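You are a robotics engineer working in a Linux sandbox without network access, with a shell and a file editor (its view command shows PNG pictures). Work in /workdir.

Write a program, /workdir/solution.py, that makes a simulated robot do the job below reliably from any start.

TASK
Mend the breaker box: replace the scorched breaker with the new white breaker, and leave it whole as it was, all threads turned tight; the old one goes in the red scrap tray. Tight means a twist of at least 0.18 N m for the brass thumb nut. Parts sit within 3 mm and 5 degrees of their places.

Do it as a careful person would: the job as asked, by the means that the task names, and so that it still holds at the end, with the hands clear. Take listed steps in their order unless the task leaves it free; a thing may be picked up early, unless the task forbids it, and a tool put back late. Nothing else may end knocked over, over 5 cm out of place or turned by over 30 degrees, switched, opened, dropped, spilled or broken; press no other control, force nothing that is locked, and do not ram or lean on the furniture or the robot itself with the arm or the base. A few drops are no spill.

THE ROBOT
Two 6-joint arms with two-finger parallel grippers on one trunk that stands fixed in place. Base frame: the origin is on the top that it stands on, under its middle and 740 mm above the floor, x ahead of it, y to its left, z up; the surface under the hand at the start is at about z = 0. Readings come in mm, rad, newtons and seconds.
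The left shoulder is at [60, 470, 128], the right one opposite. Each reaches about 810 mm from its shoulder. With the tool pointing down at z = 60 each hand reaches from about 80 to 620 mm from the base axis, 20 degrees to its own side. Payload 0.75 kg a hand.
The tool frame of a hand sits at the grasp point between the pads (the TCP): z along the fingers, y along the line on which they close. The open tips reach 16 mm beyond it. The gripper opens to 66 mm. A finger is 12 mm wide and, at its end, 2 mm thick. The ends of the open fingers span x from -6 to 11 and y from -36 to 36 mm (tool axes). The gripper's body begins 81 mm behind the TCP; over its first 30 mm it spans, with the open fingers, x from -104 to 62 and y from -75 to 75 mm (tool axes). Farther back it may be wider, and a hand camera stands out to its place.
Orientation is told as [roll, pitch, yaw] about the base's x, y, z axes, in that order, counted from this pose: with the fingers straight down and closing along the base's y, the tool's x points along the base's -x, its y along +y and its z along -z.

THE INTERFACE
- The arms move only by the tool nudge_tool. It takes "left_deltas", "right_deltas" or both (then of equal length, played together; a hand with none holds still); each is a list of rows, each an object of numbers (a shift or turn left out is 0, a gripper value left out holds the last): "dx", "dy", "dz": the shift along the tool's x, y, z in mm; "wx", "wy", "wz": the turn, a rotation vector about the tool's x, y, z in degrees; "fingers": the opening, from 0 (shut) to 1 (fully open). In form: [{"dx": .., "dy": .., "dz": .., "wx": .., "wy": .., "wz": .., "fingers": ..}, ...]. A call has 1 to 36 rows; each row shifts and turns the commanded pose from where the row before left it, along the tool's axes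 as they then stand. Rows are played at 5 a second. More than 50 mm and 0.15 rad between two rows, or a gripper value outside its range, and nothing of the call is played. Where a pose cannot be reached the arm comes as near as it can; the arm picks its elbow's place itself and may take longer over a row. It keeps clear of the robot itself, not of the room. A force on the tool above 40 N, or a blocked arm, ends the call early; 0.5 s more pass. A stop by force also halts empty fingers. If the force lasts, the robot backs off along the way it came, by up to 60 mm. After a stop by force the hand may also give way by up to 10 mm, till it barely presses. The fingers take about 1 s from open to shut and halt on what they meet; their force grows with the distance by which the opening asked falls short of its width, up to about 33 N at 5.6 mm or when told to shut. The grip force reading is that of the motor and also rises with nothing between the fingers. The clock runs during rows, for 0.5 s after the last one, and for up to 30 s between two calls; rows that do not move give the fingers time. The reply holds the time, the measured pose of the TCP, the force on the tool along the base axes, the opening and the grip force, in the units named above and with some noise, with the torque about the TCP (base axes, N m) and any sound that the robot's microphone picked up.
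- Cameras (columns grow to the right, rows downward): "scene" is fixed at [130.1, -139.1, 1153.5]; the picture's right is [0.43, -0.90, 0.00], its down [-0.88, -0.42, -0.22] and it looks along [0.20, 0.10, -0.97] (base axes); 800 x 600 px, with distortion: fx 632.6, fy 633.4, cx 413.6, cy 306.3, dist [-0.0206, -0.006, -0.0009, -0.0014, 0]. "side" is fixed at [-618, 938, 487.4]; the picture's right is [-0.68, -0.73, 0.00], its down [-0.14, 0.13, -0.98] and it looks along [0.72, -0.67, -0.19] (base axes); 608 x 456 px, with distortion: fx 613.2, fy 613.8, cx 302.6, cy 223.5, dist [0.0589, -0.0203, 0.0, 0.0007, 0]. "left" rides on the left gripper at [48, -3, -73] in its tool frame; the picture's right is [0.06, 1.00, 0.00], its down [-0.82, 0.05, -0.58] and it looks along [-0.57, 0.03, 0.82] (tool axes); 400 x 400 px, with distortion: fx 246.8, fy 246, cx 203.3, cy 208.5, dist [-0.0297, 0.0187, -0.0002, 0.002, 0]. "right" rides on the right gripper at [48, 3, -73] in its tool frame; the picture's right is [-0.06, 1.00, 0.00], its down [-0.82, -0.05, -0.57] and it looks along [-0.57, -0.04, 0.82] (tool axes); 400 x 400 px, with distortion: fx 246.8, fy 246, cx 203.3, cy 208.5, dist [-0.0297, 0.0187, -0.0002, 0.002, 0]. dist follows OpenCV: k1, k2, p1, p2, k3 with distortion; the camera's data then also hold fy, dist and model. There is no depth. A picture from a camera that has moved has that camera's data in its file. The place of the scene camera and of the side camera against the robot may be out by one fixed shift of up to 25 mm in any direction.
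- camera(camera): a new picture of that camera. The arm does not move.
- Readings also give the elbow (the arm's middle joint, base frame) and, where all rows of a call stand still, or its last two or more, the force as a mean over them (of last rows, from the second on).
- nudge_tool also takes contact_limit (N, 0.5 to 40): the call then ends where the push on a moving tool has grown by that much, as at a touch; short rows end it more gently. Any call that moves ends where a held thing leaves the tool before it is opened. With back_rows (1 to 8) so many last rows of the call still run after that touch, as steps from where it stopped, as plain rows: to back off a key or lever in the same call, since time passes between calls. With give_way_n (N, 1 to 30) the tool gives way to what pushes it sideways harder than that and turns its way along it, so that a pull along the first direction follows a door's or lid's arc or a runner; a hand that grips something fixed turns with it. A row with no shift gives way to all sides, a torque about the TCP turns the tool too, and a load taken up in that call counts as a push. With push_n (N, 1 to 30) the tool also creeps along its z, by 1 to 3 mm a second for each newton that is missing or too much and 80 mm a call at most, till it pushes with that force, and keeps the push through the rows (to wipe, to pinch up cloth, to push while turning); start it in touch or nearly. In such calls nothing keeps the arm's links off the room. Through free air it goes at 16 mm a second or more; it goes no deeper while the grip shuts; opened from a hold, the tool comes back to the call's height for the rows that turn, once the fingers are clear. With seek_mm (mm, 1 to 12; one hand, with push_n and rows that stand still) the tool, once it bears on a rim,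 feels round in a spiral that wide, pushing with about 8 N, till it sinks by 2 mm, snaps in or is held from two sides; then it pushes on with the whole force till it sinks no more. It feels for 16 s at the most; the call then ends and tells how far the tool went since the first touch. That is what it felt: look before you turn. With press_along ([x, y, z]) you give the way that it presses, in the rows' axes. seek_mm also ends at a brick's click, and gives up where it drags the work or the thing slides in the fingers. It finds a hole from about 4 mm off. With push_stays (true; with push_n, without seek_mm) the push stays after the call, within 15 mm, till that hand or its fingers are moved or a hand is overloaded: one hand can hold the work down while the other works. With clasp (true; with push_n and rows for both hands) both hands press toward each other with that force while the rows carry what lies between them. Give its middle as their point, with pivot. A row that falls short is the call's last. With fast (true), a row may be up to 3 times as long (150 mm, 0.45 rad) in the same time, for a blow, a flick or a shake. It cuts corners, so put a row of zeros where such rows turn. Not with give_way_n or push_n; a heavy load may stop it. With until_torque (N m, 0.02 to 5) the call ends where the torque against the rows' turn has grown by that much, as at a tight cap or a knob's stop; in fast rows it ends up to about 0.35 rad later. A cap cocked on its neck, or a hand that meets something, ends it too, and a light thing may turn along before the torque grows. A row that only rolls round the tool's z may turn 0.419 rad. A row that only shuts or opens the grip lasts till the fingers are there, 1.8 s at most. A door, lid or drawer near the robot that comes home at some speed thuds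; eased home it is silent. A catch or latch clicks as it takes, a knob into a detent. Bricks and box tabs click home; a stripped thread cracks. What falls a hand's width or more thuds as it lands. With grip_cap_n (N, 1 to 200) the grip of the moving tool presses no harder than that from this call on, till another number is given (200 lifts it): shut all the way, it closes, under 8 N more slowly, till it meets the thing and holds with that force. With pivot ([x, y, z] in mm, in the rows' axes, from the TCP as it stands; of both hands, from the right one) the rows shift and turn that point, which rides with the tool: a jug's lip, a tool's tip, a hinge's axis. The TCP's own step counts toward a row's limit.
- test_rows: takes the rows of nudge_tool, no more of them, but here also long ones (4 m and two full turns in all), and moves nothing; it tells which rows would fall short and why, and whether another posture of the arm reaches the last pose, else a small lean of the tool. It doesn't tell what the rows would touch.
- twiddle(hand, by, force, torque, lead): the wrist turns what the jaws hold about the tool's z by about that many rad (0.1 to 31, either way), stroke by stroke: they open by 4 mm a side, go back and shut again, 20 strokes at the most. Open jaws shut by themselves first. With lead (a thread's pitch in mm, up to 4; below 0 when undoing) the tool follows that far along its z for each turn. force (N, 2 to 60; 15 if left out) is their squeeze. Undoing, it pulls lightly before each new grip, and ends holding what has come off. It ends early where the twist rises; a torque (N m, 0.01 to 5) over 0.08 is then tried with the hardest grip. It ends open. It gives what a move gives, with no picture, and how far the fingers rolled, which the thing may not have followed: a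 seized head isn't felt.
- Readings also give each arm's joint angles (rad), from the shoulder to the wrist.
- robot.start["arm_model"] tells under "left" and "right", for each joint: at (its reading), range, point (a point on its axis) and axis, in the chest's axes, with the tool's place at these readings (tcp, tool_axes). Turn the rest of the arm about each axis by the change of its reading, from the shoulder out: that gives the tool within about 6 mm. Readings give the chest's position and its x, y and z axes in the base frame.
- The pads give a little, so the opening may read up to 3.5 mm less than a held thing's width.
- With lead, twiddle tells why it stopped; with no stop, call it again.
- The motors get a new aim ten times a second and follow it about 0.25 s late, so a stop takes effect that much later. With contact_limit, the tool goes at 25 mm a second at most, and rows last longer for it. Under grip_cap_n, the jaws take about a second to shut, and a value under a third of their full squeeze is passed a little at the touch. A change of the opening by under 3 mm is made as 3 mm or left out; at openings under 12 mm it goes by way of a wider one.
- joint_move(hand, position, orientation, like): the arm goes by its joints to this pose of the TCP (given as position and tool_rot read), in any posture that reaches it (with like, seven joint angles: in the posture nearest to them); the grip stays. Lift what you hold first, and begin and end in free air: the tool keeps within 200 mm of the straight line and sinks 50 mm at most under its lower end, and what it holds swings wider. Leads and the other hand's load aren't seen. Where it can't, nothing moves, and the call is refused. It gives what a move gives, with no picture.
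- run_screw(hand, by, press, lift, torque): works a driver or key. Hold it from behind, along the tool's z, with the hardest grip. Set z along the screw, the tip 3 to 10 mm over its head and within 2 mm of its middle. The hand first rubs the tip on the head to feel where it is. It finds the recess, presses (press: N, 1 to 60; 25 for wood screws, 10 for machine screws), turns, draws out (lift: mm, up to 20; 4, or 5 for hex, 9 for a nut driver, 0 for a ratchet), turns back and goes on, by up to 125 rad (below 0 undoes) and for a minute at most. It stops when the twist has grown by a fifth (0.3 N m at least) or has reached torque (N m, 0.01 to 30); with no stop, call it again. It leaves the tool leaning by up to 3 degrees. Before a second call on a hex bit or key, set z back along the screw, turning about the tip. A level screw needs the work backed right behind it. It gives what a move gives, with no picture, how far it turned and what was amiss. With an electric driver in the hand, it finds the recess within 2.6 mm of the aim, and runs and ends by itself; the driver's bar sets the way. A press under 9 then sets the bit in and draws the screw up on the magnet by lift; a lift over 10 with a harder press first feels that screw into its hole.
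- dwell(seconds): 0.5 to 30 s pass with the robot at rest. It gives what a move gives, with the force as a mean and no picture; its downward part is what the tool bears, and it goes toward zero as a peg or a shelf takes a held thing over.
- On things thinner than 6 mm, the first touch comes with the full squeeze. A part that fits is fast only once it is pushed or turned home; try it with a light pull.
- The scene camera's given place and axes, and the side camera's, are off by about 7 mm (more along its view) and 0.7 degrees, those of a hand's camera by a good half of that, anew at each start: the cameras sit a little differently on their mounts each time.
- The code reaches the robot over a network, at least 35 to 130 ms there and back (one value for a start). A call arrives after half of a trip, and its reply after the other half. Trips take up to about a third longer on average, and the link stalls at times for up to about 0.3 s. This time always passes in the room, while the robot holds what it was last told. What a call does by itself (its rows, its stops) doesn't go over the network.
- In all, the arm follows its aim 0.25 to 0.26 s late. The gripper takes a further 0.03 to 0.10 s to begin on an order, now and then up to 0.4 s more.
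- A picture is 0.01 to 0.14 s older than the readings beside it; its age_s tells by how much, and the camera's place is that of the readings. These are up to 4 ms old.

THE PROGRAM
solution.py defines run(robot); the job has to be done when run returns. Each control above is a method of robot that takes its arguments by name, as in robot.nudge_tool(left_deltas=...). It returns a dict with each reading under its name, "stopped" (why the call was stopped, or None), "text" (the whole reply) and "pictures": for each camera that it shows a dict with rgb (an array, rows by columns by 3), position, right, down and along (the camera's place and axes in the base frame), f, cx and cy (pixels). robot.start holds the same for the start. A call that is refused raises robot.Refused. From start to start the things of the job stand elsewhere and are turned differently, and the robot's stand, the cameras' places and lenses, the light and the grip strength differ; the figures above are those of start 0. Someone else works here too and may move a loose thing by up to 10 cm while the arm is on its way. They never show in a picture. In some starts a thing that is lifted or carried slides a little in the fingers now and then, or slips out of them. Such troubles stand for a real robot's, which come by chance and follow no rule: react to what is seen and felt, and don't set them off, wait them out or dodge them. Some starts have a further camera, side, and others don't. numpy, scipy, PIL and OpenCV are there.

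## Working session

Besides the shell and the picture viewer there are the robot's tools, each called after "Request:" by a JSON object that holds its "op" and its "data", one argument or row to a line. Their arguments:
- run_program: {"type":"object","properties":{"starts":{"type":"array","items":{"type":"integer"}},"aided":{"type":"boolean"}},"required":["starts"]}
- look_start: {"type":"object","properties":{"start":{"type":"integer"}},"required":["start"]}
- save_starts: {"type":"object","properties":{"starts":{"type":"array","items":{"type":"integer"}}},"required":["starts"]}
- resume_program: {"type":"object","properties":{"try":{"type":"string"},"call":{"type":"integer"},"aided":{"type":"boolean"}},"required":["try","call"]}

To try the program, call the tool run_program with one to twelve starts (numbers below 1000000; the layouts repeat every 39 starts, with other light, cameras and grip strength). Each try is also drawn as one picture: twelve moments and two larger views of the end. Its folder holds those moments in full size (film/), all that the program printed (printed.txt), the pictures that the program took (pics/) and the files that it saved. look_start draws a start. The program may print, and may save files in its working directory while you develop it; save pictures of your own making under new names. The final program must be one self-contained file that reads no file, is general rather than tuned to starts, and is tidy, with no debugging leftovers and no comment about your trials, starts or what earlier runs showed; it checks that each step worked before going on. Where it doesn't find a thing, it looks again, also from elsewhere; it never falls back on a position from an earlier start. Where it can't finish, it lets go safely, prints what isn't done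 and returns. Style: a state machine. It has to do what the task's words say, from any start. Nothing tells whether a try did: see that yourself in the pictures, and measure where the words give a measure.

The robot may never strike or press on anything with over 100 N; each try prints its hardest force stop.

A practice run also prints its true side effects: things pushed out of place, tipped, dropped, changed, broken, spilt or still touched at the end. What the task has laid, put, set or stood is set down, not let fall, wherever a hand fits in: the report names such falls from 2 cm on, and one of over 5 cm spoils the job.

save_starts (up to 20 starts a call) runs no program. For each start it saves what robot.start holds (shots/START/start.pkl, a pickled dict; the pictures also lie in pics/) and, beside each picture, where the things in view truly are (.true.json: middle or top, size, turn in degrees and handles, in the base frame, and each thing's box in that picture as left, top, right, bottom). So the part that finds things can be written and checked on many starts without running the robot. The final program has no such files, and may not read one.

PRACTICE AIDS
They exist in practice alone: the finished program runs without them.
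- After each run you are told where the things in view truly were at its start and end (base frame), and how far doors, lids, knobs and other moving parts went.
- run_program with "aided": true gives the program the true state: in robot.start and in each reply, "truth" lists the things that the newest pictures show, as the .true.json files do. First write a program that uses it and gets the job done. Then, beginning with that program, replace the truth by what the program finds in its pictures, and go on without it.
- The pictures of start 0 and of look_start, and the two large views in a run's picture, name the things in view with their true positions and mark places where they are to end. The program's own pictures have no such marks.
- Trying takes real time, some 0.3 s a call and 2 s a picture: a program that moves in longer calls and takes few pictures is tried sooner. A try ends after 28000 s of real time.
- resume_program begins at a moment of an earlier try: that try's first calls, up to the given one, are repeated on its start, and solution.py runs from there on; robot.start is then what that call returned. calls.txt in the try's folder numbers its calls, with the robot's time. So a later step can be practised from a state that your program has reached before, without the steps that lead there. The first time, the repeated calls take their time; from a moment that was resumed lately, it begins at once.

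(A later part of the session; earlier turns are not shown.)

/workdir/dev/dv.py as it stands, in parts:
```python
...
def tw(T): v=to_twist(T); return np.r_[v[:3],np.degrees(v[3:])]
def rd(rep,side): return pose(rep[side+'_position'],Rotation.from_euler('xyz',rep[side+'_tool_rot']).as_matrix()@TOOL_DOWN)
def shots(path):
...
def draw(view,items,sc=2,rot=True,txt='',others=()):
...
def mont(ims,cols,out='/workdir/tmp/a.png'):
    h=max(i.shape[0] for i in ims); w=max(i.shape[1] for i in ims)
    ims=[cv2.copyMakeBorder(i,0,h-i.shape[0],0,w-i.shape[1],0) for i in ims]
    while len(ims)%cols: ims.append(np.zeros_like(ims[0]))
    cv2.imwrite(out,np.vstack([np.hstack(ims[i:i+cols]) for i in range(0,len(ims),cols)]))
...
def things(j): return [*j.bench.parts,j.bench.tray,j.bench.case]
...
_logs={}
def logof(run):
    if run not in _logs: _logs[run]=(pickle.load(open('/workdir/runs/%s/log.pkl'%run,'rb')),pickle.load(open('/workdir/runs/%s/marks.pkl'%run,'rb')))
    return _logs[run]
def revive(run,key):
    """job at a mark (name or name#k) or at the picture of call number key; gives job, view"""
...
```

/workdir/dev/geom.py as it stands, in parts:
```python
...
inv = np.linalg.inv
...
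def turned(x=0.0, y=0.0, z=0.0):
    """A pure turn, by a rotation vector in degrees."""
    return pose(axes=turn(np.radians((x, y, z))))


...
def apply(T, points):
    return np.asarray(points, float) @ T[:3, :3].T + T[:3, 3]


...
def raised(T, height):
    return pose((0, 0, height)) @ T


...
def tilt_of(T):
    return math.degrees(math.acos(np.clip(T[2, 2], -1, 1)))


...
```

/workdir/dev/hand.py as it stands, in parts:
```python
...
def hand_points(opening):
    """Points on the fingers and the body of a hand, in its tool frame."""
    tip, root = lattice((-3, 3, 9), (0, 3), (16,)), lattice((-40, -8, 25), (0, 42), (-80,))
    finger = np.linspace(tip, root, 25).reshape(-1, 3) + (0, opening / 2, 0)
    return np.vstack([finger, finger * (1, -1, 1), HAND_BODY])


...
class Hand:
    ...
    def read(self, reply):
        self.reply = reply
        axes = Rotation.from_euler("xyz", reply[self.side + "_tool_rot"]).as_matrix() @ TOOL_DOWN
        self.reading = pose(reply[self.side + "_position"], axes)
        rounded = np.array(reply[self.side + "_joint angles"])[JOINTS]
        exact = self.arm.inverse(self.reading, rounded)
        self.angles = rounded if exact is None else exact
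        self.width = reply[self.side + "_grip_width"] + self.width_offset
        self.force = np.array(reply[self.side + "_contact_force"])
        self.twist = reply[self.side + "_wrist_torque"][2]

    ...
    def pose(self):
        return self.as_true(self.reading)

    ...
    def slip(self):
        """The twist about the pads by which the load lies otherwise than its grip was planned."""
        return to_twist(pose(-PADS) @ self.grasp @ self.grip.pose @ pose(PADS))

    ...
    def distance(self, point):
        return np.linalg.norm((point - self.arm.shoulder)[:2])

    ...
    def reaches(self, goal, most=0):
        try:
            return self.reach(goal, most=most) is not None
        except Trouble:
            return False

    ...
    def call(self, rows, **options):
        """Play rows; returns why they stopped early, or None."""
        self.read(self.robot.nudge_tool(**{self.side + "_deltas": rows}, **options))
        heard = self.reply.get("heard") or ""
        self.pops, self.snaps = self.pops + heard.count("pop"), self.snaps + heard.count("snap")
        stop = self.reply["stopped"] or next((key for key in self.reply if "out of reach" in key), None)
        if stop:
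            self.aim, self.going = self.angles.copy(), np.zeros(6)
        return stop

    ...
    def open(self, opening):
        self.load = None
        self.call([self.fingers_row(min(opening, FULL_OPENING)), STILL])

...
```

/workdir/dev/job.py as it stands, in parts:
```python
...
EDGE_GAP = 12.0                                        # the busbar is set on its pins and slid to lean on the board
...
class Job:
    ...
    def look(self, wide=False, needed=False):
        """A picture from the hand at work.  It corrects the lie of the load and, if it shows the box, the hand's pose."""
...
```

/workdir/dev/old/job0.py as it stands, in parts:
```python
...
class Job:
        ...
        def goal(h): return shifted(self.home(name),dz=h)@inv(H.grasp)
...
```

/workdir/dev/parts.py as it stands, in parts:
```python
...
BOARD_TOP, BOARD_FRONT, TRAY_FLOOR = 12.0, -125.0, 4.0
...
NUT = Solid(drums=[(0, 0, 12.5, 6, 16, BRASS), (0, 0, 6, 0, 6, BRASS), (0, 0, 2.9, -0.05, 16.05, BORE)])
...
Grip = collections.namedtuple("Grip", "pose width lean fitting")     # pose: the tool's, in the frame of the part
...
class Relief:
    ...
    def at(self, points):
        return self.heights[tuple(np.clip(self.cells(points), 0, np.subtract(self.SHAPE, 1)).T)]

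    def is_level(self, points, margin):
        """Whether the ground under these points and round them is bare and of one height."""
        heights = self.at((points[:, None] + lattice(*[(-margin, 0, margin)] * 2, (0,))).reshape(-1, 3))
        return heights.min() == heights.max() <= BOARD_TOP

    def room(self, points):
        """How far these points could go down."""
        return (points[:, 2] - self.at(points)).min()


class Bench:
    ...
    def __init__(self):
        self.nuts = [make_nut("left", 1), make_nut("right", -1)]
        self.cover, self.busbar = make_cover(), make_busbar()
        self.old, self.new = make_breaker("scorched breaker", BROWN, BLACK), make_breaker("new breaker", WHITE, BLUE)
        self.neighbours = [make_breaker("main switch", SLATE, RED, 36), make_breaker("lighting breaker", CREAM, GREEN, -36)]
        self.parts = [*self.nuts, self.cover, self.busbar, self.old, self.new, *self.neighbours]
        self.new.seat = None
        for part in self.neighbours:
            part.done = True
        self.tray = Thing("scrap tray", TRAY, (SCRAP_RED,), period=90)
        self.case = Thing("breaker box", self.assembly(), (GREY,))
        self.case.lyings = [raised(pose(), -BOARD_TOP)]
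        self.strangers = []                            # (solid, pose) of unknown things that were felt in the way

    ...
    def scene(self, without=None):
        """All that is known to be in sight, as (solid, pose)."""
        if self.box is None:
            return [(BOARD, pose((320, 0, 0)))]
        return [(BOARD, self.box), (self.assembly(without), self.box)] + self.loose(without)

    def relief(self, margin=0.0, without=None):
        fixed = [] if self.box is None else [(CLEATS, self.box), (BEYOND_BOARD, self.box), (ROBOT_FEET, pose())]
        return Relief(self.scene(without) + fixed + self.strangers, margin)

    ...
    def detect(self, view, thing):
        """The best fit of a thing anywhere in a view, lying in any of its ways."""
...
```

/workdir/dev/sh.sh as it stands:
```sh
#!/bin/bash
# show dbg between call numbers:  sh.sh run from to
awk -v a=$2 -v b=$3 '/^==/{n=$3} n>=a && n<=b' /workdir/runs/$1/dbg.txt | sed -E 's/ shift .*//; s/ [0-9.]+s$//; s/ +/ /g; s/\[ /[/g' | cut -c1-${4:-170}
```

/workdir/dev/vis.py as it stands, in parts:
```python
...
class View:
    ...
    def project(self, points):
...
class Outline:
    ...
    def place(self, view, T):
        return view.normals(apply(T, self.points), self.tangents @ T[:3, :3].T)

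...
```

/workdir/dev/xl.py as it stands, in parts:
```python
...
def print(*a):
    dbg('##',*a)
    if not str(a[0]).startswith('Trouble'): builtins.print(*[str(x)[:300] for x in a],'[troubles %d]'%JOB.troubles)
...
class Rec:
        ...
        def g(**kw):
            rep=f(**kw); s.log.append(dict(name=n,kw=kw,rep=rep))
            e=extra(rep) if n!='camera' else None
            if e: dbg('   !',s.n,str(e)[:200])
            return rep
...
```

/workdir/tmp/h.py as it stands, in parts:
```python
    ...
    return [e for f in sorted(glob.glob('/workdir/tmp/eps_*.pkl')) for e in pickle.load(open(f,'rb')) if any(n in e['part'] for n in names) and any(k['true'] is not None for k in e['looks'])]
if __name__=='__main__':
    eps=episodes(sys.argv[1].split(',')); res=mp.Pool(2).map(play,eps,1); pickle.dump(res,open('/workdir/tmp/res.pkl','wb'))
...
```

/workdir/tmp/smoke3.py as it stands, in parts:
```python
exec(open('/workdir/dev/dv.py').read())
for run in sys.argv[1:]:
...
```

```bash
cd /workdir; cat > tmp/l1.py <<'E'
exec(open('/workdir/dev/dv.py').read())
for run in sys.argv[2:]:
    log,marks=logof(run); out=[]
    for k,m in enumerate(marks):
        if m[0]=='lift:'+sys.argv[1]:
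            th,hs,d,side,part=pickle.loads(m[2]); b=th[part]
            if b['seat'] is None: continue
            h=hs[side]; H=pose(h['reading'][:3,3]+h['shift'],h['tilt']@h['reading'][:3,:3]); g=Grip(*h['grip'])
            off=tw(inv(th['breaker box']['place']@b['seat'])@H@inv(g.pose))
            s=''
            for i in range(m[1],marks[k+1][1]+1):
                r=log[i]['rep']
                if log[i]['name']=='nudge_tool': s+=' [%s F%s %s]'%(np.round(np.array(r[side+'_position'])-h['reading'][:3,3]).astype(int),np.round(r[side+'_contact_force']).astype(int),r.get('heard') or '')
                else: s+=' '+str([(x['centre'][2],x['tilt']) for x in r['truth'] if 'main switch' in x['name']])
            print(run[1:3],run[9:],m[1],off,s.replace('  ',' ').replace('[ ','['))
    _logs.clear()
E
python3 tmp/l1.py busbar $(ls runs | grep '^023') | cut -c1-220
```

```text
23 24 248 [ 1.1 -0.2 -0.1 -0.4  0.3  0.1]  [[0 0 0] F[8 12 3] ] [[0 0 20] F[1 0 -6] pop] [[1 0 41] F[1 1 -5] ] [(57.0, 0)]
23 25 266 [0.5 0.2 0.2 0.3 0.  0.3]  [[0 0 0] F[-6 -8 -1] ] [[1 1 22] F[3 3 -4] pop] [[0 0 42] F[1 1 -6] ] [(57.0, 0)]
23 25 465 [-0.7 -0.4  0.1 -0.2  0.5 -0. ]  [[0 0 0] F[-7 -9 -3] ] [[0 0 20] F[1 1 -5] pop] [[1 0 38] F[0 0 -6] ] [(57.0, 0)]
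23 25 532 [-0.8 -0.7  1.2 -0.4  0.3  0.2]  [[0 0 0] F[-5 -6 0] ] [[0 0 16] F[1 2 -6] pop] [[0 0 37] F[1 1 -5] ] [(57.0, 0)]
23 25 581 [-0.  -0.   0.2 -0.1  0.  -0.1]  [[0 0 0] F[5 8 1] ] [[-5 1 12] F[1  2 -15] ] [[0 0 39] F[1 1 -6] pop] [(62.0, 4)]
23 25 650 [-0.5 -0.4 -1.1 -0.5 -0.1  0.2]  [[0 0 0] F[-3 -6 0] ] [[-6 0 11] F[-3 -3 -17] ] [[2 -1 40] F[1 1 -6] pop] [(62.0, 4)]
23 25 767 [ 0.7 -0.3  1.7  0.1 -0.1  0.2]  [[0 0 0] F[6 9 1] ] [[-6 0 8] F[-3  0 -18] ] [[-2 0 30] F[-4 -3 -18] ] [(82.0, 22)]
23 26 247 [-0.3 -0.1 -1.7 -0.4  0.3 -0.2]  [[0 0 0] F[5 7 1] ] [[0 0 21] F[2 2 -6] pop] [[0 0 41] F[1 2 -4] ] [(57.0, 0)]
23 26 484 [-0.6 -0.6 -1.4 -0.5  0.5  0.1]  [[0 0 0] F[4 6 4] ] [[-5 1 12] F[-5 -4 -16] ] [[0 -1 37] F[1 2 -6] pop] [(61.0, 4)]
23 26 626 [ 1.   0.4 -0.4  0.2 -0.2 -0.4]  [[0 0 0] F[1 0 0] ] [[-4 1 12] F[-2 -3 -16] ] [[-3 0 28] F[-2 -2 -17] ] [(81.0, 20)]
23 27 272 [ 1.2 -0.3  0.8 -0.8  0.3 -0.2]  [[0 0 0] F[7 9 4] ] [[0 1 19] F[3 4 -4] pop] [[0 1 41] F[1 3 -6] ] [(57.0, 0)]
23 28 226 [ 0.2 -0.2 -0.3 -0.1  0.1 -0.5]  [[0 0 0] F[1 1 0] ] [[0 -1 19] F[2 2 -6] pop] [[0 0 40] F[2 2 -6] ] [(57.0, 0)]
23 29 241 [-0.6 -0.1  1.7 -0.3  0.5 -0.3]  [[0 0 0] F[5 6 2] ] [[0 -1 19] F[2 3 -5] pop] [[0 -1 38] F[1 2 -6] ] [(57.0, 0)]
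23 30 224 [ 0.2 -0.5  1.7 -0.3  0.5 -0. ]  [[0 0 0] F[-5 -5 0] ] [[1 1 21] F[0 0 -7] pop] [[0 0 39] F[2 1 -7] ] [(57.0, 0)]
23 31 234 [-0.3 -0.1  1.1 -0.5  0.7 -0. ]  [[0 0 0] F[3 5 3] ] [[0 0 17] F[1 0 -5] pop] [[-1 0 37] F[1 2 -6] ] [(57.0, 0)]
23 32 258 [ 0.4  0.5  0.1  0.1 -0.2 -0.2]  [[0 0 0] F[5 7 2] ] [[0 -1 17] F[1 1 -6] pop] [[0 0 37] F[1 1 -5] ] [(57.0, 0)]
23 32 431 [ 0.3  0.1  0.1  0.4 -0.  -0.1]  [[0 0 0] F[-3 -6 0] ] [[-5 0 11] F[-3 -4 -15] ] [[-4 0 28] F[-3 -3 -17] ] [(75.0, 16)]
23 34 234 [-0.6 -0.1  1.1 -0.5  0.2 -0.2]  [[0 0 0] F[5 8 2] ] [[0 -1 18] F[1 1 -6] pop] [[-1 -1 38] F[2 1 -7] ] [(57.0, 0)]
23 37 241 [-0.2  0.2  0.1 -0.1 -0.  -0.1]  [[0 0 0] F[4 5 4] ] [[0 0 20] F[2 2 -5] pop] [[0 0 42] F[0 0 -4] ] [(57.0, 0)]
```

```bash
cd /workdir; cat > tmp/l2.py <<'E'
exec(open('/workdir/dev/dv.py').read())
D=collections.defaultdict(list)
for run in sys.argv[1:]:
    log,marks=logof(run)
    for k,m in enumerate(marks):
        if m[0].startswith('lift:'):
            th,hs,d,side,part=pickle.loads(m[2]); b=th[part]; h=hs[side]
            r=[l['rep'] for l in log[m[1]+1:marks[k+1][1]+1] if l['name']=='nudge_tool']
            D[part.split()[-1] if 'nut' in part else part, b['seat'] is not None].append('%d/%d%s'%(r[0][side+'_position'][2]-h['reading'][2,3],-r[0][side+'_contact_force'][2],(r[0].get('heard') or '').replace('pop','p').replace('snap','s').replace(', ',''))+('>%d/%d%s'%(r[1][side+'_position'][2]-h['reading'][2,3],-r[1][side+'_contact_force'][2],(r[1].get('heard') or '').replace('pop','p').replace('snap','s').replace(', ','')) if len(r)>1 and (r[1].get('heard') or r[1][side+'_contact_force'][2]<-10) else ''))
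    _logs.clear()
for k,v in D.items(): print(k,' '.join(v))
E
python3 tmp/l2.py $(ls runs | grep '^02[123]')
```

```text
('nut', True) 18/6 17/6 18/6 20/5 22/5 18/6 17/5 20/6 21/6 22/6 17/6 20/6 18/5 20/5 18/6 19/6 16/6 18/6 20/5 18/5 19/5 20/5 16/6 21/7 21/7 18/6 19/5 19/6 20/6 19/6 17/6 17/6 18/5 19/6 19/6 18/7 21/4 18/6 17/6 17/6 20/6 17/5 16/6 18/5 17/6 19/5 20/5 17/6 18/5 18/5 20/5 23/5 18/6 18/5 17/6 20/6 17/6 20/6 23/5 19/6 19/6 19/6 21/5 20/6 17/6 19/6 17/5 17/5 22/5 17/6 16/5 21/6
('cover', True) 17/7 21/1 19/7 18/7 19/6 19/6 18/6 18/7 17/7 15/7 17/7 17/7 19/6 19/6 18/7 18/6 19/6 19/6 16/6 15/8 16/6 20/7 17/6 18/7 15/8 19/6 18/7 16/6 20/6 19/4 18/7 20/6 16/6 18/6 16/6
('busbar', True) 20/6p 19/6p 21/5p 19/6p 21/5p 18/6p 19/6 21/6p 16/6p 21/6p 18/5 17/6p 15/4p 18/6p 15/6p 20/6p 20/5p 16/6p 16/6p 18/6p 17/5p 18/6p 18/6p 22/6p 20/5p 21/4p 19/5p 16/6p 11/14>39/5p 11/17>39/6p 8/17>29/17 21/5p 12/15>36/5p 11/16>28/16 19/4p 19/5p 19/5p 20/6p 17/5p 17/6p 11/15>27/17 17/5p 20/5p
('scorched breaker', True) 18/8p 16/8p 20/7p 18/8p 17/7p 18/7p 18/8p 19/8p 14/7p 11/7p 18/7p 16/9p 17/7p 17/7p 14/9p 19/8p 19/7p 17/8p 15/8p 17/8p 16/7p 16/8p 18/7p 17/7p 18/7p 16/7p 18/8p 14/8p 15/7p 17/7p 13/8p 16/7p 13/8p 17/6p
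('new breaker', False) 14/8 14/8 19/7 14/8 19/7 14/6 18/8 18/8 19/8 23/5 18/7 19/8 19/8 20/7 13/7 16/8 20/8 20/8 19/8 18/7 19/6 19/8 19/8 19/9 18/8 16/7 18/9 16/5 19/7 19/8 19/7 18/8 15/7 16/8 18/7
('busbar', False) 22/7 23/4 17/5 23/6 20/5 22/7 24/5 21/6 21/5 23/6 23/6 24/6 22/5 22/6 25/5 22/6 18/7 20/5 15/6 23/7 23/5 22/6 23/6 22/6 21/5 18/5 25/6 21/6 20/5 26/6 19/6 20/6 22/-1 16/6 18/-1 14/5 18/5 22/6 18/6 20/6p 20/5 21/6 19/6
('cover', False) 24/7 16/7 25/6 23/7 22/7 24/7 25/7 24/7 22/7 24/7 23/7 24/7 23/6 23/6 24/6 23/7 27/6 25/6 24/6 25/7 25/7 20/7 18/6 19/6 21/7 21/7 21/7 19/7 19/7
('nut', False) 25/7 22/5 23/6 22/6 23/5 23/6 26/5 25/6 19/7 22/6 21/6 24/7 19/6 21/7 27/7 21/7 24/5 22/6 25/6 22/6 28/5 21/6 24/6 18/5 26/7 20/6 21/6 20/6 24/7 21/6 24/6 20/6 22/6 20/6 19/7 18/6 20/6 20/6 22/6 19/7 19/7 19/6 20/7 20/6 20/5 18/6 19/0 17/6 20/5 20/4 20/4 20/5 21/6
('new breaker', True) 22/8
```

```bash
cd /workdir; cat > tmp/smoke4.py <<'E'
exec(open('/workdir/dev/dv.py').read())
j,_=revive('023_start29','park:busbar'); b=j.bench; h=j.hand; part=j.part
print([(t.name,t.place[:3,3]) for t in things(j) if t.place is not None], np.r_[h.slip()[:3],np.degrees(h.slip()[3:])])
near=b.relief(2); bare=b.relief()
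for y in range(-20,130,20):
  for tilt in (6,3):
    spot=b.box @ pose((BOARD_FRONT - EDGE_GAP, y, 0)) @ turned(y=tilt); goal=spot@inv(h.grasp); P=apply(goal,hand_points(53))
    print(y,tilt,bare.is_level(apply(spot, part.shell - (14, 0, 0)), 10),'%.0f'%h.distance(goal[:3,3]),'%.1f'%near.room(P),P[np.argmin(P[:,2]-near.at(P))],h.reaches(goal),h.reaches(raised(goal,60),10))
E
python3 tmp/smoke4.py; dev/sh.sh 023_start36 180 345 210
```

```text
[('left thumb nut', array([319.7, 108.9,  13.2])), ('right thumb nut', array([ 439.5, -200.2,   12.9])), ('cover', array([ 110.3, -201.1,    0.4])), ('new breaker', array([454.1, -70.2,  11.3])), ('scrap tray', array([ 312.9, -256.2,   12. ])), ('breaker box', array([317.9, -49.2,   0. ]))] [-0.5  0.2  2.5 -0.4 -2.8 -0. ]
-20 6 False 420 -12.3 [179.9 -97.4  20.8] True True
-20 3 False 420 -12.4 [178.8 -97.4  20.6] True True
0 6 False 439 -0.8 [304.4  -4.   91.8] True True
0 3 False 439 7.0 [189.9 -21.3  19. ] True True
20 6 True 458 -0.7 [304.3   1.   91.9] True True
20 3 True 458 7.0 [189.7  -1.3  19. ] True True
40 6 True 477 -0.5 [304.4  -9.   92.1] True True
40 3 True 477 7.0 [189.5  18.7  19. ] True True
60 6 True 497 -0.4 [304.4  -4.   92.2] True True
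60 3 True 496 7.0 [189.2  38.7  19. ] True True
80 6 True 516 -0.3 [304.3   1.   92.3] True True
80 3 True 515 7.0 [189.   58.7  19. ] True True
100 6 True 535 -0.1 [304.4  -9.   92.5] True True
100 3 True 535 7.4 [189.4  22.7  19.4] True True
120 6 True 554 0.0 [304.4  -4.   92.6] True True
120 3 True 554 7.4 [189.2  42.7  19.4] True True
== take:right 182 t 317.4
 grip right lean 0 True open 34.0 tilt 0 yaw 89
 186 box 0.86 286 [0. 0.2 -0.1 -0.1 -0. -0.3]
 188 box 0.78 366 [-0.1 -0.2 0.2 0.1 -0.1 0.3]
 190 box 0.76 318 [-0. -0.3 -0.1 0. 0.1 0.2]
== lift:right 192 t 327.1
 195 left thumb nut 0.67 40 [-0. 0. -0. 0. 0. -0.]
 195 left thumb nut 0.78 47 [-0.2 0. 0.3 -0. 0.3 -0. ]
 195 box 0.77 293 [-0.2 0.7 -0.1 0. 0. -0.2]
 true [([320.0, 118.0, 20.0], 27.0, 0), ([318.0, -125.0, 117.0], 5.0, 1)]
== park:right 195 t 330.4
 spot [370. -220. 12.1] tilt 0 hand 1
 ! 196 {'stopped': 'stopped in row 1 (right hand): the held thing left the tool; the commanded pose is now the measured one', 'stopped in row 1 (right hand)': 'the held thing left the tool; the commanded pos
## Trouble: the right hand was stopped: stopped in row 1 (right hand): the held thing left the tool; the commanded pose is now the measured one.
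 true [([320.0, 118.0, 20.0], 27.0, 0), ([282.0, -124.0, 81.0], 162.0, 180)]
== recover:right 196 t 332.2
 true [([320.0, 118.0, 20.0], 27.0, 0), ([282.0, -124.0, 81.0], 162.0, 180)]
== search:right 198 t 334.9
 201 box 0.81 391 [0.2 -0.3 0.1 0. 0. -0.2]
 201 left thumb nut 0.00 0 [0. 0. 0. 0. 0. -0.]
 201 detect right thumb nut 0.68 69 (array([280.7, -131. , 83.5]), 145, 177) [([320.0, 118.0, 20.0], 27.0, 0), ([282.0, -124.0, 81.0], 162.0, 180)]
 204 box 0.76 250 [0.7 -0. -0.1 0.1 0.1 0.4]
 204 left thumb nut 0.04 3 [0.1 -0. 0.4 -0. 0.2 0. ]
 204 detect right thumb nut 0.75 88 (array([280.3, -129.9, 81.2]), 112, 177) [([320.0, 118.0, 20.0], 27.0, 0), ([282.0, -124.0, 81.0], 162.0, 180)]
 true [([320.0, 118.0, 20.0], 27.0, 0), ([282.0, -124.0, 81.0], 162.0, 180)]
== take:right 204 t 346.4
 grip right lean -156 False open 38.5 tilt 22 yaw 26
 208 box 0.87 178 [0.2 -0.3 -3.4 -0.8 -0.1 -1.1]
 208 left thumb nut 0.81 51 [-0.4 -0.3 0.7 -0.3 0.2 -0. ]
 210 box 0.83 151 [-0.4 1. -0.2 -0.1 0. 0.3]
 210 left thumb nut 0.80 48 [0. 0. 0.5 -0.1 -0. 0. ]
 214 box 0.75 202 [-0.5 0.2 -0.1 -0.1 0.1 0.3]
 214 left thumb nut 0.85 51 [0.1 0. -0.3 0.1 -0.1 0. ]
== lift:right 216 t 372.7
 218 left thumb nut 0.67 29 [0. -0. 0.9 -0. -0. -0. ]
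 218 left thumb nut 0.81 34 [0.4 -0.1 0.3 -0.1 -0.1 -0. ]
 218 box 0.84 218 [0.7 0.1 0.2 -0. -0.1 -0.1]
 true [([320.0, 118.0, 20.0], 27.0, 0), ([281.0, -124.0, 102.0], 162.0, 180)]
== park:right 218 t 374.7
 spot [370. -240. 28.1] tilt 180 hand 24
 221 left thumb nut 0.79 33 [0. 0. 0. -0. -0. -0.]
 221 box 0.66 42 [-1. -2.9 0.6 -1.9 -2.2 -1.9]
 223 left thumb nut 0.76 32 [0. 0. -0. -0. -0. -0.]
 push 2 {'rows': 10} d [0.7 0.5 -8.8] F [1.1 0.6 2.8] at [55.2 -108.4 -46.7 153.1 -94.5 -0.2]
 230 left thumb nut 0.87 52 [0.2 1.1 -0.9 -0. -0. -0. ]
 true [([320.0, 118.0, 20.0], 27.0, 0), ([371.0, -237.0, 20.0], 164.0, 180)]
== take:right 230 t 391.6
 grip right lean -156 False open 38.5 tilt 24 yaw 8
 235 box 0.53 24 [16.8 -5.4 7.5 1.2 6.7 -3.7]
 235 left thumb nut 0.87 52 [-0.6 -1.6 -0.8 0.2 -0.1 0. ]
 237 left thumb nut 0.88 53 [0.1 0.5 -0.3 0.1 -0.1 -0. ]
 242 left thumb nut 0.75 45 [0.1 0.3 0.8 -0.2 -0. 0. ]
 settle 7 [1. -0.7 1.1 -0.3 0.2 -0.1]
== lift:right 250 t 416.0
 252 left thumb nut 0.39 17 [-0. 0. 0.8 0. 0. 0. ]
 252 left thumb nut 0.81 35 [0.1 -0.1 0.5 -0.1 0.1 -0. ]
 true [([320.0, 118.0, 20.0], 27.0, 0), ([372.0, -237.0, 39.0], 163.0, 180)]
== park:right 252 t 418.0
 spot [370. -220. 28.1] tilt 180 hand 24
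 255 left thumb nut 0.74 32 [0. -0. 0.1 -0. 0. -0. ]
 255 box 0.97 61 [-1.6 -2.8 8.3 -4.2 -1.5 -2.2]
 257 left thumb nut 0.81 35 [0. -0. -0. -0. 0. -0.]
 257 box 0.76 13 [0.2 2.8 -1.7 -2.1 1.3 -2.1]
 push 2 {'rows': 10} d [-0.1 -0.1 -9.1] F [1.5 0.7 3.5] at [56.9 -90.1 -45. -136.2 117.6 -0.2]
 264 box 0.45 9 [0.2 1.9 -1.2 -0.7 -0.2 -0.4]
 264 left thumb nut 0.87 52 [0.7 -0.5 -0.9 0.1 -0.1 -0. ]
 true [([320.0, 118.0, 20.0], 27.0, 0), ([373.0, -219.0, 20.0], 163.0, 180)]
== take:right 264 t 434.8
 grip right lean -156 False open 38.5 tilt 24 yaw 12
 269 box 1.00 23 [-0.8 2.1 0.6 -0.8 -0.5 -0.6]
 269 left thumb nut 0.88 64 [0.2 -0.1 0.3 -0.4 -0. -0. ]
 271 box 0.31 5 [0. 1.6 -1. -0.6 -0.1 -0.2]
 271 left thumb nut 0.88 53 [-0. 0.6 0.2 0. -0.1 0. ]
 274 left thumb nut 0.77 46 [-0.1 0.4 0.8 -0.1 0.1 0. ]
== lift:right 277 t 454.7
 ! 278 {'stopped': 'stopped in row 7 (right hand): the held thing left the tool; the commanded pose is now the measured one', 'stopped in row 7 (right hand)': 'the held thing left the tool; the commanded pos
## Trouble: the right hand was stopped: stopped in row 7 (right hand): the held thing left the tool; the commanded pose is now the measured one.
 true [([320.0, 118.0, 20.0], 27.0, 0), ([375.0, -216.0, 20.0], 155.0, 180)]
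== recover:right 278 t 457.5
 true [([320.0, 118.0, 20.0], 27.0, 0), ([375.0, -216.0, 20.0], 155.0, 180)]
== search:right 281 t 461.9
 285 box 0.93 100 [0.1 1. 3.5 0.5 -0.7 -0.1]
 285 left thumb nut 0.07 2 [-0. -0.1 -1. 0.1 -0. 0. ]
 285 detect right thumb nut 0.90 55 (array([373.9, -221.9, 18.3]), -93, 177) [([320.0, 118.0, 20.0], 27.0, 0), ([375.0, -216.0, 20.0], 155.0, 180)]
 288 box 1.00 80 [-0.7 1.3 4. 0.6 -0.8 0.2]
 288 left thumb nut 0.00 0 [0. 0. 0. 0. 0. -0.]
 288 detect right thumb nut 0.91 78 (array([373.5, -222.1, 19.2]), -56, 178) [([320.0, 118.0, 20.0], 27.0, 0), ([375.0, -216.0, 20.0], 155.0, 180)]
 true [([320.0, 118.0, 20.0], 27.0, 0), ([375.0, -216.0, 20.0], 155.0, 180)]
== take:right 288 t 472.2
 grip right lean -156 False open 38.5 tilt 22 yaw 24
 292 box 0.86 31 [0.5 -0.6 3.7 -3.9 -0.4 -2.4]
 292 left thumb nut 0.88 63 [-1.8 -1.4 -1.1 -0.5 0.1 0. ]
 294 left thumb nut 0.88 53 [-0.3 0.2 0.1 -0.1 -0. -0. ]
 297 left thumb nut 0.80 48 [-0.1 0.3 1. 0.1 0.2 0. ]
== lift:right 303 t 495.9
 305 left thumb nut 0.75 33 [0. -0. 0.3 -0. 0. -0. ]
 305 left thumb nut 0.88 38 [0. -0. 0.5 0. -0. 0. ]
 true [([320.0, 118.0, 20.0], 27.0, 0), ([374.0, -215.0, 37.0], 155.0, 180)]
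== park:right 305 t 497.9
 spot [295.3 -336.4 26.9] tilt 99 hand 56
 308 left thumb nut 0.65 28 [0. -0. 1.2 -0. -0. -0. ]
 308 left thumb nut 0.65 28 [0.1 -0.1 1. -0.1 -0. -0. ]
 308 box 0.37 91 [1.5 6. 3.8 -1.1 -3.9 -2.6]
 310 left thumb nut 0.58 25 [0. 0. -0. -0. -0. -0.]
 310 left thumb nut 0.57 24 [0.1 0. -0.2 -0. 0. -0. ]
 310 box 0.80 32 [-1.2 -3.1 -0.9 1.7 -0.7 6. ]
 push 2 {'rows': 10} d [0.4 1.4 -5.3] F [0.7 -0.5 3.8] at [-18.3 -204.3 -43. -95.7 30.9 -26.3]
 317 box 0.55 66 [-3.4 -2.1 0.9 3.1 -3. 3.9]
 317 left thumb nut 0.52 50 [3.3 0.2 -0.4 0.2 0. -0. ]
 true [([320.0, 118.0, 20.0], 27.0, 0), ([286.0, -327.0, 24.0], 148.0, 90)]
== take:right 317 t 522.1
 grip right lean -100 False open 38.5 tilt 1 yaw 54
 322 box 0.83 94 [-3.7 -0.8 5.7 0.7 -1.3 -0. ]
 322 left thumb nut 0.43 58 [-14.8 12.1 -8.3 -0.2 -0.2 7.4]
## Trouble: the right thumb nut is not where it was.
== recover:right 322 t 531.3
 true [([320.0, 118.0, 20.0], 27.0, 0), ([286.0, -327.0, 24.0], 148.0, 90)]
== search:right 325 t 536.2
 328 left thumb nut 0.00 0 [0. 0. 0. 0. 0. -0.]
 328 detect right thumb nut 0.75 39 (array([290.8, -333.1, 24.7]), -120, 88) [([320.0, 118.0, 20.0], 27.0, 0), ([286.0, -327.0, 24.0], 148.0, 90)]
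 331 left thumb nut 0.00 0 [0. 0. 0. 0. 0. -0.]
 331 detect right thumb nut 0.93 13 (array([288.3, -331.2, 24.9]), -131, 87) [([320.0, 118.0, 20.0], 27.0, 0), ([286.0, -327.0, 24.0], 148.0, 90)]
 336 box 0.50 9 [-0.1 0.1 -0.4 0.1 -0.1 -0.3]
 336 left thumb nut 0.00 0 [0. 0. 0. 0. 0. -0.]
 336 detect right thumb nut 0.85 22 (array([281.8, -325.4, 25.3]), -78, 94) [([320.0, 118.0, 20.0], 27.0, 0), ([286.0, -327.0, 24.0], 148.0, 90)]
 ! 338 {'left hand out of reach, approached as far as the arm can': "row 27 (row 27: the arm would meet the robot's body; short by 13.0 mm and 0.035 rad)"}
## Trouble: the left hand was stopped: left hand out of reach, approached as far as the arm can.
 true [([320.0, 118.0, 20.0], 27.0, 0), ([286.0, -327.0, 24.0], 148.0, 90)]
== recover:right 338 t 569.7
 true [([320.0, 118.0, 20.0], 27.0, 0), ([286.0, -327.0, 24.0], 148.0, 90)]
== search:right 340 t 572.3
 344 left thumb nut 0.00 0 [0. 0. 0. 0. 0. -0.]
 344 detect right thumb nut 0.73 32 (array([289.9, -332.3, 25.3]), -22, 92) [([320.0, 118.0, 20.0], 27.0, 0), ([286.0, -327.0, 24.0], 148.0, 90)]
 347 left thumb nut 0.00 0 [0. 0. 0. 0. 0. -0.]
 347 detect right thumb nut 0.65 31 (array([292.3, -334.5, 24.9]), -120, 86) [([320.0, 118.0, 20.0], 27.0, 0), ([286.0, -327.0, 24.0], 148.0, 90)]
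 352 box 1.00 16 [0.2 1.8 -0.2 0.8 -0.9 -0.2]
 352 left thumb nut 0.00 0 [0. 0. 0. 0. 0. -0.]
 352 detect right thumb nut 0.62 33 (array([293.1, -335.2, 24.9]), -118, 86) [([320.0, 118.0, 20.0], 27.0, 0), ([286.0, -327.0, 24.0], 148.0, 90)]
 355 left thumb nut 0.00 0 [0. 0. 0. 0. 0. -0.]
 355 detect right thumb nut 0.30 35 (array([27.4, -17. , 71.1]), 176, 93) [([320.0, 118.0, 20.0], 27.0, 0), ([286.0, -327.0, 24.0], 148.0, 90)]
 358 left thumb nut 0.00 0 [0. 0. 0. 0. 0. -0.]
 358 detect right thumb nut 0.00 0 (array([303.1, -331.3, 25.5]), -99, 98) [([320.0, 118.0, 20.0], 27.0, 0), ([286.0, -327.0, 24.0], 148.0, 90)]
 361 box 0.87 235 [0.2 1. 3.6 0.8 -0.2 -0. ]
 361 left thumb nut 0.06 5 [0. -0.1 -1.7 0.2 0. -0. ]
 361 detect right thumb nut 0.00 0 (array([303.1, -331.3, 25.5]), -99, 98) [([320.0, 118.0, 20.0], 27.0, 0), ([286.0, -327.0, 24.0], 148.0, 90)]
 364 box 0.71 311 [3.2 -1.4 0.7 0.2 1.1 -0.1]
 364 left thumb nut 0.10 3 [0.1 0. 1.2 -0. 0.1 0. ]
 364 detect right thumb nut 0.00 0 (array([303.1, -331.3, 25.5]), -99, 98) [([320.0, 118.0, 20.0], 27.0, 0), ([286.0, -327.0, 24.0], 148.0, 90)]
 368 box 0.78 324 [-2. -0.3 -0.5 0.4 -0.7 0.1]
 368 left thumb nut 0.16 13 [0.1 0. 0.4 0.2 0. 0. ]
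 368 detect right thumb nut 0.00 0 (array([303.1, -331.3, 25.5]), -99, 98) [([320.0, 118.0, 20.0], 27.0, 0), ([286.0, -327.0, 24.0], 148.0, 90)]
 371 box 0.80 182 [2.3 4.4 3.4 -0.7 0.8 0.5]
 371 left thumb nut 0.00 0 [0. 0. 0. 0. 0. -0.]
 371 detect right thumb nut 0.00 0 (array([303.1, -331.3, 25.5]), -99, 98) [([320.0, 118.0, 20.0], 27.0, 0), ([286.0, -327.0, 24.0], 148.0, 90)]
 375 left thumb nut 0.00 0 [0. 0. 0. 0. 0. -0.]
 375 detect right thumb nut 0.00 0 (array([303.1, -331.3, 25.5]), -99, 98) [([320.0, 118.0, 20.0], 27.0, 0), ([286.0, -327.0, 24.0], 148.0, 90)]
 378 box 0.83 251 [-1.3 1.6 -0.7 -0.5 -1.1 -0.5]
 378 left thumb nut 0.00 0 [0. 0. 0. 0. 0. -0.]
 378 detect right thumb nut 0.41 31 (array([334.1, -89.2, 100.1]), -3, 94) [([320.0, 118.0, 20.0], 27.0, 0), ([286.0, -327.0, 24.0], 148.0, 90)]
 382 box 0.80 98 [1.4 -1.1 -2.2 0.2 -0.1 -0.7]
 382 left thumb nut 0.00 0 [0. 0. 0. 0. 0. -0.]
 382 detect right thumb nut 0.00 0 (array([303.1, -331.3, 25.5]), -99, 98) [([320.0, 118.0, 20.0], 27.0, 0), ([286.0, -327.0, 24.0], 148.0, 90)]
 385 left thumb nut 0.00 0 [0. 0. 0. 0. 0. -0.]
 385 detect right thumb nut 0.00 0 (array([303.1, -331.3, 25.5]), -99, 98) [([320.0, 118.0, 20.0], 27.0, 0), ([286.0, -327.0, 24.0], 148.0, 90)]
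## Trouble: the right thumb nut was not found.
 true [([320.0, 118.0, 20.0], 27.0, 0), ([286.0, -327.0, 24.0], 148.0, 90)]
```

```bash
cd /workdir; dev/sh.sh 023_start37 655 830 210
```

```text
== take:left 659 t 955.7
 grip left lean 0 True open 38.5 tilt 0 yaw -38
 664 box 0.87 124 [-0.2 -1.3 -1.1 0. 0.3 0.7]
 664 left thumb nut 0.80 63 [-0. 0.7 0.9 -0.3 0. -0. ]
 666 box 0.89 91 [-0. -2.1 -1.1 0. 0.4 0.8]
 666 left thumb nut 0.00 0 [-0.1 0.3 -0. -0. -0. -0. ]
## Trouble: the left thumb nut is not where it was.
== recover:left 666 t 971.9
 true [([306.0, 197.0, 20.0], -22.0, 0), ([317.0, -127.0, 81.0], -68.0, 0)]
== search:left 669 t 976.8
 673 box 0.84 317 [-0.3 0.4 -0.9 -0.1 0.4 0.2]
 673 left thumb nut 0.04 3 [0. -0.1 0.8 0.1 0. 0. ]
 673 detect left thumb nut 0.79 45 (array([306.1, 192.4, 23.6]), 61, 172) [([306.0, 197.0, 20.0], -22.0, 0), ([317.0, -127.0, 81.0], -68.0, 0)]
 676 box 0.77 154 [-0.7 1.8 1.4 0.3 0.1 0.7]
 676 left thumb nut 0.00 0 [0. -0. 0.1 0. 0. -0. ]
 676 detect left thumb nut 0.89 68 (array([305.1, 191.7, 24.9]), -104, 168) [([306.0, 197.0, 20.0], -22.0, 0), ([317.0, -127.0, 81.0], -68.0, 0)]
 true [([306.0, 197.0, 20.0], -22.0, 0), ([317.0, -127.0, 81.0], -68.0, 0)]
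== take:left 676 t 987.6
 grip left lean -152 False open 38.5 tilt 16 yaw -52
 680 box 0.91 49 [-2.2 -2.5 -2.7 -0. 0.7 0.1]
 680 left thumb nut 0.64 61 [-1.8 1. -5.9 1.1 -0.1 0.1]
 682 box 0.78 21 [1. -1.2 -2.2 0.7 0.2 0.3]
 682 left thumb nut 0.80 48 [0.3 -0.3 0.5 -0.1 -0.2 -0. ]
 685 left thumb nut 0.87 52 [-0.1 0.1 2. 0.5 0.1 0. ]
== lift:left 687 t 1007.6
 689 left thumb nut 0.52 22 [0. 0. 0.7 0. 0. 0. ]
 689 left thumb nut 0.81 34 [-0.2 0.1 0.8 0. 0.1 0. ]
 689 box 1.00 11 [-0.1 -1.1 -0.7 0.6 -0.2 0.5]
 true [([306.0, 198.0, 41.0], -21.0, 0), ([317.0, -127.0, 81.0], -68.0, 0)]
== park:left 689 t 1009.6
 spot [315.1 116.2 26.3] tilt 97 hand 56
 692 left thumb nut 0.53 23 [-0. 0. 0.4 0. 0. 0. ]
 692 left thumb nut 0.58 25 [-0. 0. 0.4 0. 0. 0. ]
 692 box 0.70 156 [-0.6 -8.8 1.4 -2.2 -0.5 0.8]
 694 left thumb nut 0.44 19 [0. 0. -0.1 0. 0. 0. ]
 694 left thumb nut 0.44 19 [0.1 0.1 -0.2 0. 0. 0. ]
 694 box 0.42 41 [-0.4 -1.4 1.2 1. -0.2 -0.3]
 push 2 {'rows': 10} d [0.5 -0.6 -5.5] F [0.5 0.1 4. ] at [-3.7 84.9 -45.3 92.6 31.9 28.5]
 700 box 0.48 93 [-1.4 -1.1 1. 0.8 0.1 -0.5]
 700 left thumb nut 0.18 12 [-0.9 2.9 -0.3 0. -0. -0. ]
## Trouble: the left thumb nut is not where it was.
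 true [([334.0, 101.0, 20.0], -27.0, 0), ([317.0, -127.0, 81.0], -68.0, 0)]
== recover:left 700 t 1032.2
 true [([334.0, 101.0, 20.0], -27.0, 0), ([317.0, -127.0, 81.0], -68.0, 0)]
== search:left 703 t 1038.2
 707 box 0.85 330 [1.9 6.7 -2. 1.5 0.3 0.8]
 707 left thumb nut 0.04 3 [0. -0.1 1.2 0.1 0. -0. ]
 707 detect left thumb nut 0.84 68 (array([333.6, 97.2, 23.4]), 0, 2) [([334.0, 101.0, 20.0], -27.0, 0), ([317.0, -127.0, 81.0], -68.0, 0)]
 710 box 0.90 263 [-0.2 -0.1 0.6 0.2 0.1 0.1]
 710 left thumb nut 0.06 4 [-0. -0. 0.1 0. -0.1 0. ]
 710 detect left thumb nut 0.91 68 (array([334.7, 95.8, 24.7]), -114, 167) [([334.0, 101.0, 20.0], -27.0, 0), ([317.0, -127.0, 81.0], -68.0, 0)]
 true [([334.0, 101.0, 20.0], -27.0, 0), ([317.0, -127.0, 81.0], -68.0, 0)]
== take:left 710 t 1052.8
 grip left lean -152 False open 38.5 tilt 24 yaw 0
 714 box 0.92 61 [2.5 13.1 -12.8 6.5 -0.7 2.4]
 714 left thumb nut 0.16 16 [-0.2 -2.8 1. 0.1 -0. 0. ]
## Trouble: the left thumb nut is not where it was.
== recover:left 714 t 1068.3
 true [([334.0, 101.0, 20.0], -27.0, 0), ([317.0, -127.0, 81.0], -68.0, 0)]
== search:left 717 t 1073.4
 721 box 0.89 313 [0.4 0.4 -0.2 -0. 0. -0.2]
 721 left thumb nut 0.03 2 [-0.3 -0. -0.5 0. -0.2 -0. ]
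 721 detect left thumb nut 0.98 63 (array([334.5, 96.1, 25.8]), -21, 167) [([334.0, 101.0, 20.0], -27.0, 0), ([317.0, -127.0, 81.0], -68.0, 0)]
 724 box 0.91 258 [-0.4 -0.1 0.4 0.1 -0. 0.3]
 724 left thumb nut 0.05 3 [-0. 0. -0.4 -0. -0.1 -0. ]
 724 detect left thumb nut 0.98 63 (array([334.9, 95.8, 24.3]), -19, 165) [([334.0, 101.0, 20.0], -27.0, 0), ([317.0, -127.0, 81.0], -68.0, 0)]
 true [([334.0, 101.0, 20.0], -27.0, 0), ([317.0, -127.0, 81.0], -68.0, 0)]
== take:left 724 t 1083.9
 grip left lean -152 False open 38.5 tilt 43 yaw 122
 728 box 0.88 60 [-5.9 5.4 20.2 -2.5 5.6 -1.1]
 728 left thumb nut 0.47 46 [8.6 0.7 -4.2 -0.3 -0.1 -0.4]
 730 box 0.82 69 [0.3 10.6 1.5 -0.2 1.1 0.8]
 730 left thumb nut 0.65 39 [1.4 -1.2 -1.4 -0.2 0. -0. ]
 737 box 0.59 46 [2.8 6.1 0.2 -0.2 1.7 0.7]
 737 left thumb nut 0.53 32 [0.6 -1.1 3.5 -0.3 -0. -0. ]
== lift:left 740 t 1116.1
 742 left thumb nut 0.42 18 [-0. -0. -0.4 -0. -0. -0. ]
 742 left thumb nut 0.47 20 [-0.1 0. -0. 0. -0.1 0. ]
 742 box 0.95 74 [0.5 9.9 2.9 -0.4 0.5 0.9]
 true [([335.0, 99.0, 41.0], -26.0, 1), ([317.0, -127.0, 81.0], -68.0, 0)]
== park:left 742 t 1118.1
 spot [327.9 110.7 26.1] tilt 96 hand 56
 746 left thumb nut 0.45 20 [0. -0. 0.5 -0. -0. -0. ]
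 746 left thumb nut 0.53 23 [-0.1 -0. 0.4 0.1 -0.1 0. ]
 746 box 0.90 132 [-0.2 0.7 5.1 -1.7 -0.1 0.8]
 748 left thumb nut 0.38 16 [-0. -0. 0.3 -0. -0. -0. ]
 748 left thumb nut 0.67 29 [-0.6 -0. 1.1 -0. -0.1 -0. ]
 748 box 0.51 26 [-1.7 1.4 -1.7 -0.8 -2. 4.2]
 push 2 {'rows': 10} d [-0.2 0.2 -11.2] F [-0.5 0.5 4.3] at [11.7 78.4 -49.3 75.5 -70.8 -61.9]
 754 box 0.54 15 [2.5 -2.1 1.7 0.9 -0.1 3.3]
 754 left thumb nut 0.71 46 [-1.2 0.3 -0.4 0.1 0. 0. ]
 true [([320.0, 116.0, 24.0], 94.0, 90), ([317.0, -127.0, 81.0], -68.0, 0)]
== take:left 754 t 1144.6
 grip left lean 96 False open 38.5 tilt 0 yaw 5
 759 box 0.98 60 [-1.9 9. -10.5 4.1 -0.6 -0.3]
 759 left thumb nut 0.53 35 [2. 4. -5. 0.2 0.1 8.1]
 761 box 0.42 17 [0. -0.3 -0.2 0.1 -0.2 0.3]
 761 left thumb nut 0.42 29 [-1. 2.9 0.5 -0.1 -0. 0. ]
## Trouble: the left thumb nut is not where it was.
== recover:left 761 t 1158.0
 true [([320.0, 116.0, 24.0], 94.0, 90), ([317.0, -127.0, 81.0], -68.0, 0)]
== search:left 764 t 1163.0
 768 box 0.88 301 [0.4 0.4 -0.1 -0.1 -0. -0.2]
 768 left thumb nut 0.06 5 [-0.1 -0.1 1.5 0.2 -0.1 0. ]
 768 detect left thumb nut 0.86 72 (array([319.1, 113.8, 28.4]), 5, 87) [([320.0, 116.0, 24.0], 94.0, 90), ([317.0, -127.0, 81.0], -68.0, 0)]
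 771 box 0.80 275 [-0.1 -0.4 0.1 -0.1 -0. 0.3]
 771 left thumb nut 0.06 5 [-0.1 0.1 -2.3 -0.1 -0.1 0. ]
 771 detect left thumb nut 0.89 80 (array([319.9, 111. , 24.9]), 7, 85) [([320.0, 116.0, 24.0], 94.0, 90), ([317.0, -127.0, 81.0], -68.0, 0)]
 true [([320.0, 116.0, 24.0], 94.0, 90), ([317.0, -127.0, 81.0], -68.0, 0)]
== take:left 771 t 1175.8
 grip left lean -56 False open 38.5 tilt 29 yaw 7
 775 box 0.94 65 [2.2 10.2 -9.2 5. 0.5 2.4]
 775 left thumb nut 0.52 47 [-1.7 -1.5 -3.8 -0.1 -0.9 -8. ]
 777 box 0.91 21 [-0.1 0.3 0.1 -0.1 -0. -0. ]
 777 left thumb nut 0.41 29 [1.5 -1.3 -0.5 -0.2 0. -0. ]
## Trouble: the left thumb nut is not where it was.
== recover:left 777 t 1190.3
 true [([320.0, 116.0, 24.0], 94.0, 90), ([317.0, -127.0, 81.0], -68.0, 0)]
== search:left 780 t 1195.2
 784 box 0.82 368 [0. 0. -0.3 -0.2 -0. -0.3]
 784 left thumb nut 0.16 13 [-0.1 -0.1 -0.4 0.2 -0. 0. ]
 784 detect left thumb nut 0.90 83 (array([319.6, 111.5, 25.7]), 73, 86) [([320.0, 116.0, 24.0], 94.0, 90), ([317.0, -127.0, 81.0], -68.0, 0)]
 787 box 0.78 286 [-0.2 -0.2 -0.1 0.1 0. 0.3]
 787 left thumb nut 0.04 3 [0. 0.1 -1.9 -0.1 0. 0. ]
 787 detect left thumb nut 0.85 79 (array([319.1, 115.1, 27.3]), 107, 85) [([320.0, 116.0, 24.0], 94.0, 90), ([317.0, -127.0, 81.0], -68.0, 0)]
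 true [([320.0, 116.0, 24.0], 94.0, 90), ([317.0, -127.0, 81.0], -68.0, 0)]
== take:left 787 t 1206.7
 grip left lean -56 False open 38.5 tilt 29 yaw 10
 791 box 0.90 66 [1.2 14.1 -10.3 6.1 0.5 2.7]
 791 left thumb nut 0.43 41 [-4.3 2.8 -0.9 0.4 -0.2 0. ]
## Trouble: the left thumb nut is not where it was.
== recover:left 791 t 1217.0
 true [([320.0, 116.0, 24.0], 94.0, 90), ([317.0, -127.0, 81.0], -68.0, 0)]
== search:left 794 t 1222.1
 798 box 0.85 333 [-0. 0.4 0.3 -0.1 -0.1 -0.3]
 798 left thumb nut 0.04 3 [0. -0. 0.3 0. 0. -0. ]
 798 detect left thumb nut 0.92 85 (array([319.5, 111.7, 26.2]), 78, 85) [([320.0, 116.0, 24.0], 94.0, 90), ([317.0, -127.0, 81.0], -68.0, 0)]
 801 box 0.80 296 [0.2 -0.4 -0.1 0.2 0.1 0.3]
 801 left thumb nut 0.05 4 [-0.1 0.1 -2.2 -0.1 -0.1 0. ]
 801 detect left thumb nut 0.84 77 (array([319.8, 112. , 25.5]), 81, 85) [([320.0, 116.0, 24.0], 94.0, 90), ([317.0, -127.0, 81.0], -68.0, 0)]
 true [([320.0, 116.0, 24.0], 94.0, 90), ([317.0, -127.0, 81.0], -68.0, 0)]
== take:left 801 t 1232.3
 grip left lean -56 False open 38.5 tilt 29 yaw 5
 805 box 0.94 65 [2.5 11.4 -9.6 5.3 -0.1 2.2]
 805 left thumb nut 0.60 50 [-2.3 -3.9 -4.4 0.1 -0. 0.1]
 807 box 0.53 23 [-0.3 -0.2 0.6 0.6 -0.1 0.2]
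 807 left thumb nut 0.49 36 [0.2 -0.9 0.2 -0.1 -0. -0. ]
 814 box 0.81 17 [0.6 -2.2 -1.2 0.6 0.2 -0. ]
 814 left thumb nut 0.69 54 [0.9 6.8 1.9 1.2 0.6 -7.9]
== lift:left 817 t 1255.8
 819 left thumb nut 0.39 26 [-0. -0. 1.6 0. 0. -0. ]
 819 left thumb nut 0.63 44 [-2.3 0.9 7.5 0. -0.7 0. ]
 819 box 0.71 37 [1. 1.6 2.1 0.9 0.6 0.9]
 true [([319.0, 114.0, 45.0], 96.0, 90), ([317.0, -127.0, 81.0], -68.0, 0)]
== park:left 819 t 1257.8
 spot [320. 120. 12.1] tilt 0 hand 56
 822 left thumb nut 0.66 46 [-0. -0. 0.2 0. 0. -0. ]
 822 box 0.95 109 [-2.3 -7.7 -4.3 -1.6 -0.7 -0.5]
 824 left thumb nut 0.60 42 [-0. -0. -0.1 0. -0. -0. ]
 824 box 0.30 13 [0.3 -2.3 0.4 0.3 0.8 -0.4]
 push 2 {'rows': 10} d [0.3 0.3 -2.9] F [0. -0.9 4.6] at [1.4 90.1 -56.5 -0. -0.1 86.9]
 833 box 0.37 28 [-0.4 -0.5 -0.2 0. 0.4 -0.3]
 833 left thumb nut 0.87 77 [-0.2 5.3 0.5 0.4 -0.2 0. ]
 true [([318.0, 134.0, 20.0], 29.0, 0), ([317.0, -127.0, 81.0], -68.0, 0)]
```

```bash
cd /workdir; cat > tmp/n3.py <<'E'
exec(open('/workdir/dev/dv.py').read())
def crop(v,T,others,txt,sc=8,size=380):
    im=draw(v,[(NUT,T)],sc,rot=False,others=others); c=(v.project(apply(T,[(0,0,8)]))[0]*sc).astype(int)
    im=cv2.getRectSubPix(im,(size,size),tuple(map(float,c))); im=cv2.rotate(im,cv2.ROTATE_180); cv2.putText(im,txt,(4,16),0,.5,(0,255,255),1); return im
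if __name__=='__main__':
  ims=[]
  for a in sys.argv[1:]:
    run,i=a.split(':'); j,v=revive('023_start'+run if '_' not in run else run,int(i)); v=j.look(wide=True); f=j.bench.detect(v,j.part)
    ims.append(crop(v,f.pose,j.bench.scene(j.part),'%s %.2f %d tilt %.0f'%(a,f.share,f.count,tilt_of(f.pose)),6))
  mont(ims,4)
E
python3 tmp/n3.py 37:673 37:676 37:721 37:707 36:201 36:288 36:328 36:331 37:768 37:787 36:347 36:352
```

```text
(no output)
```

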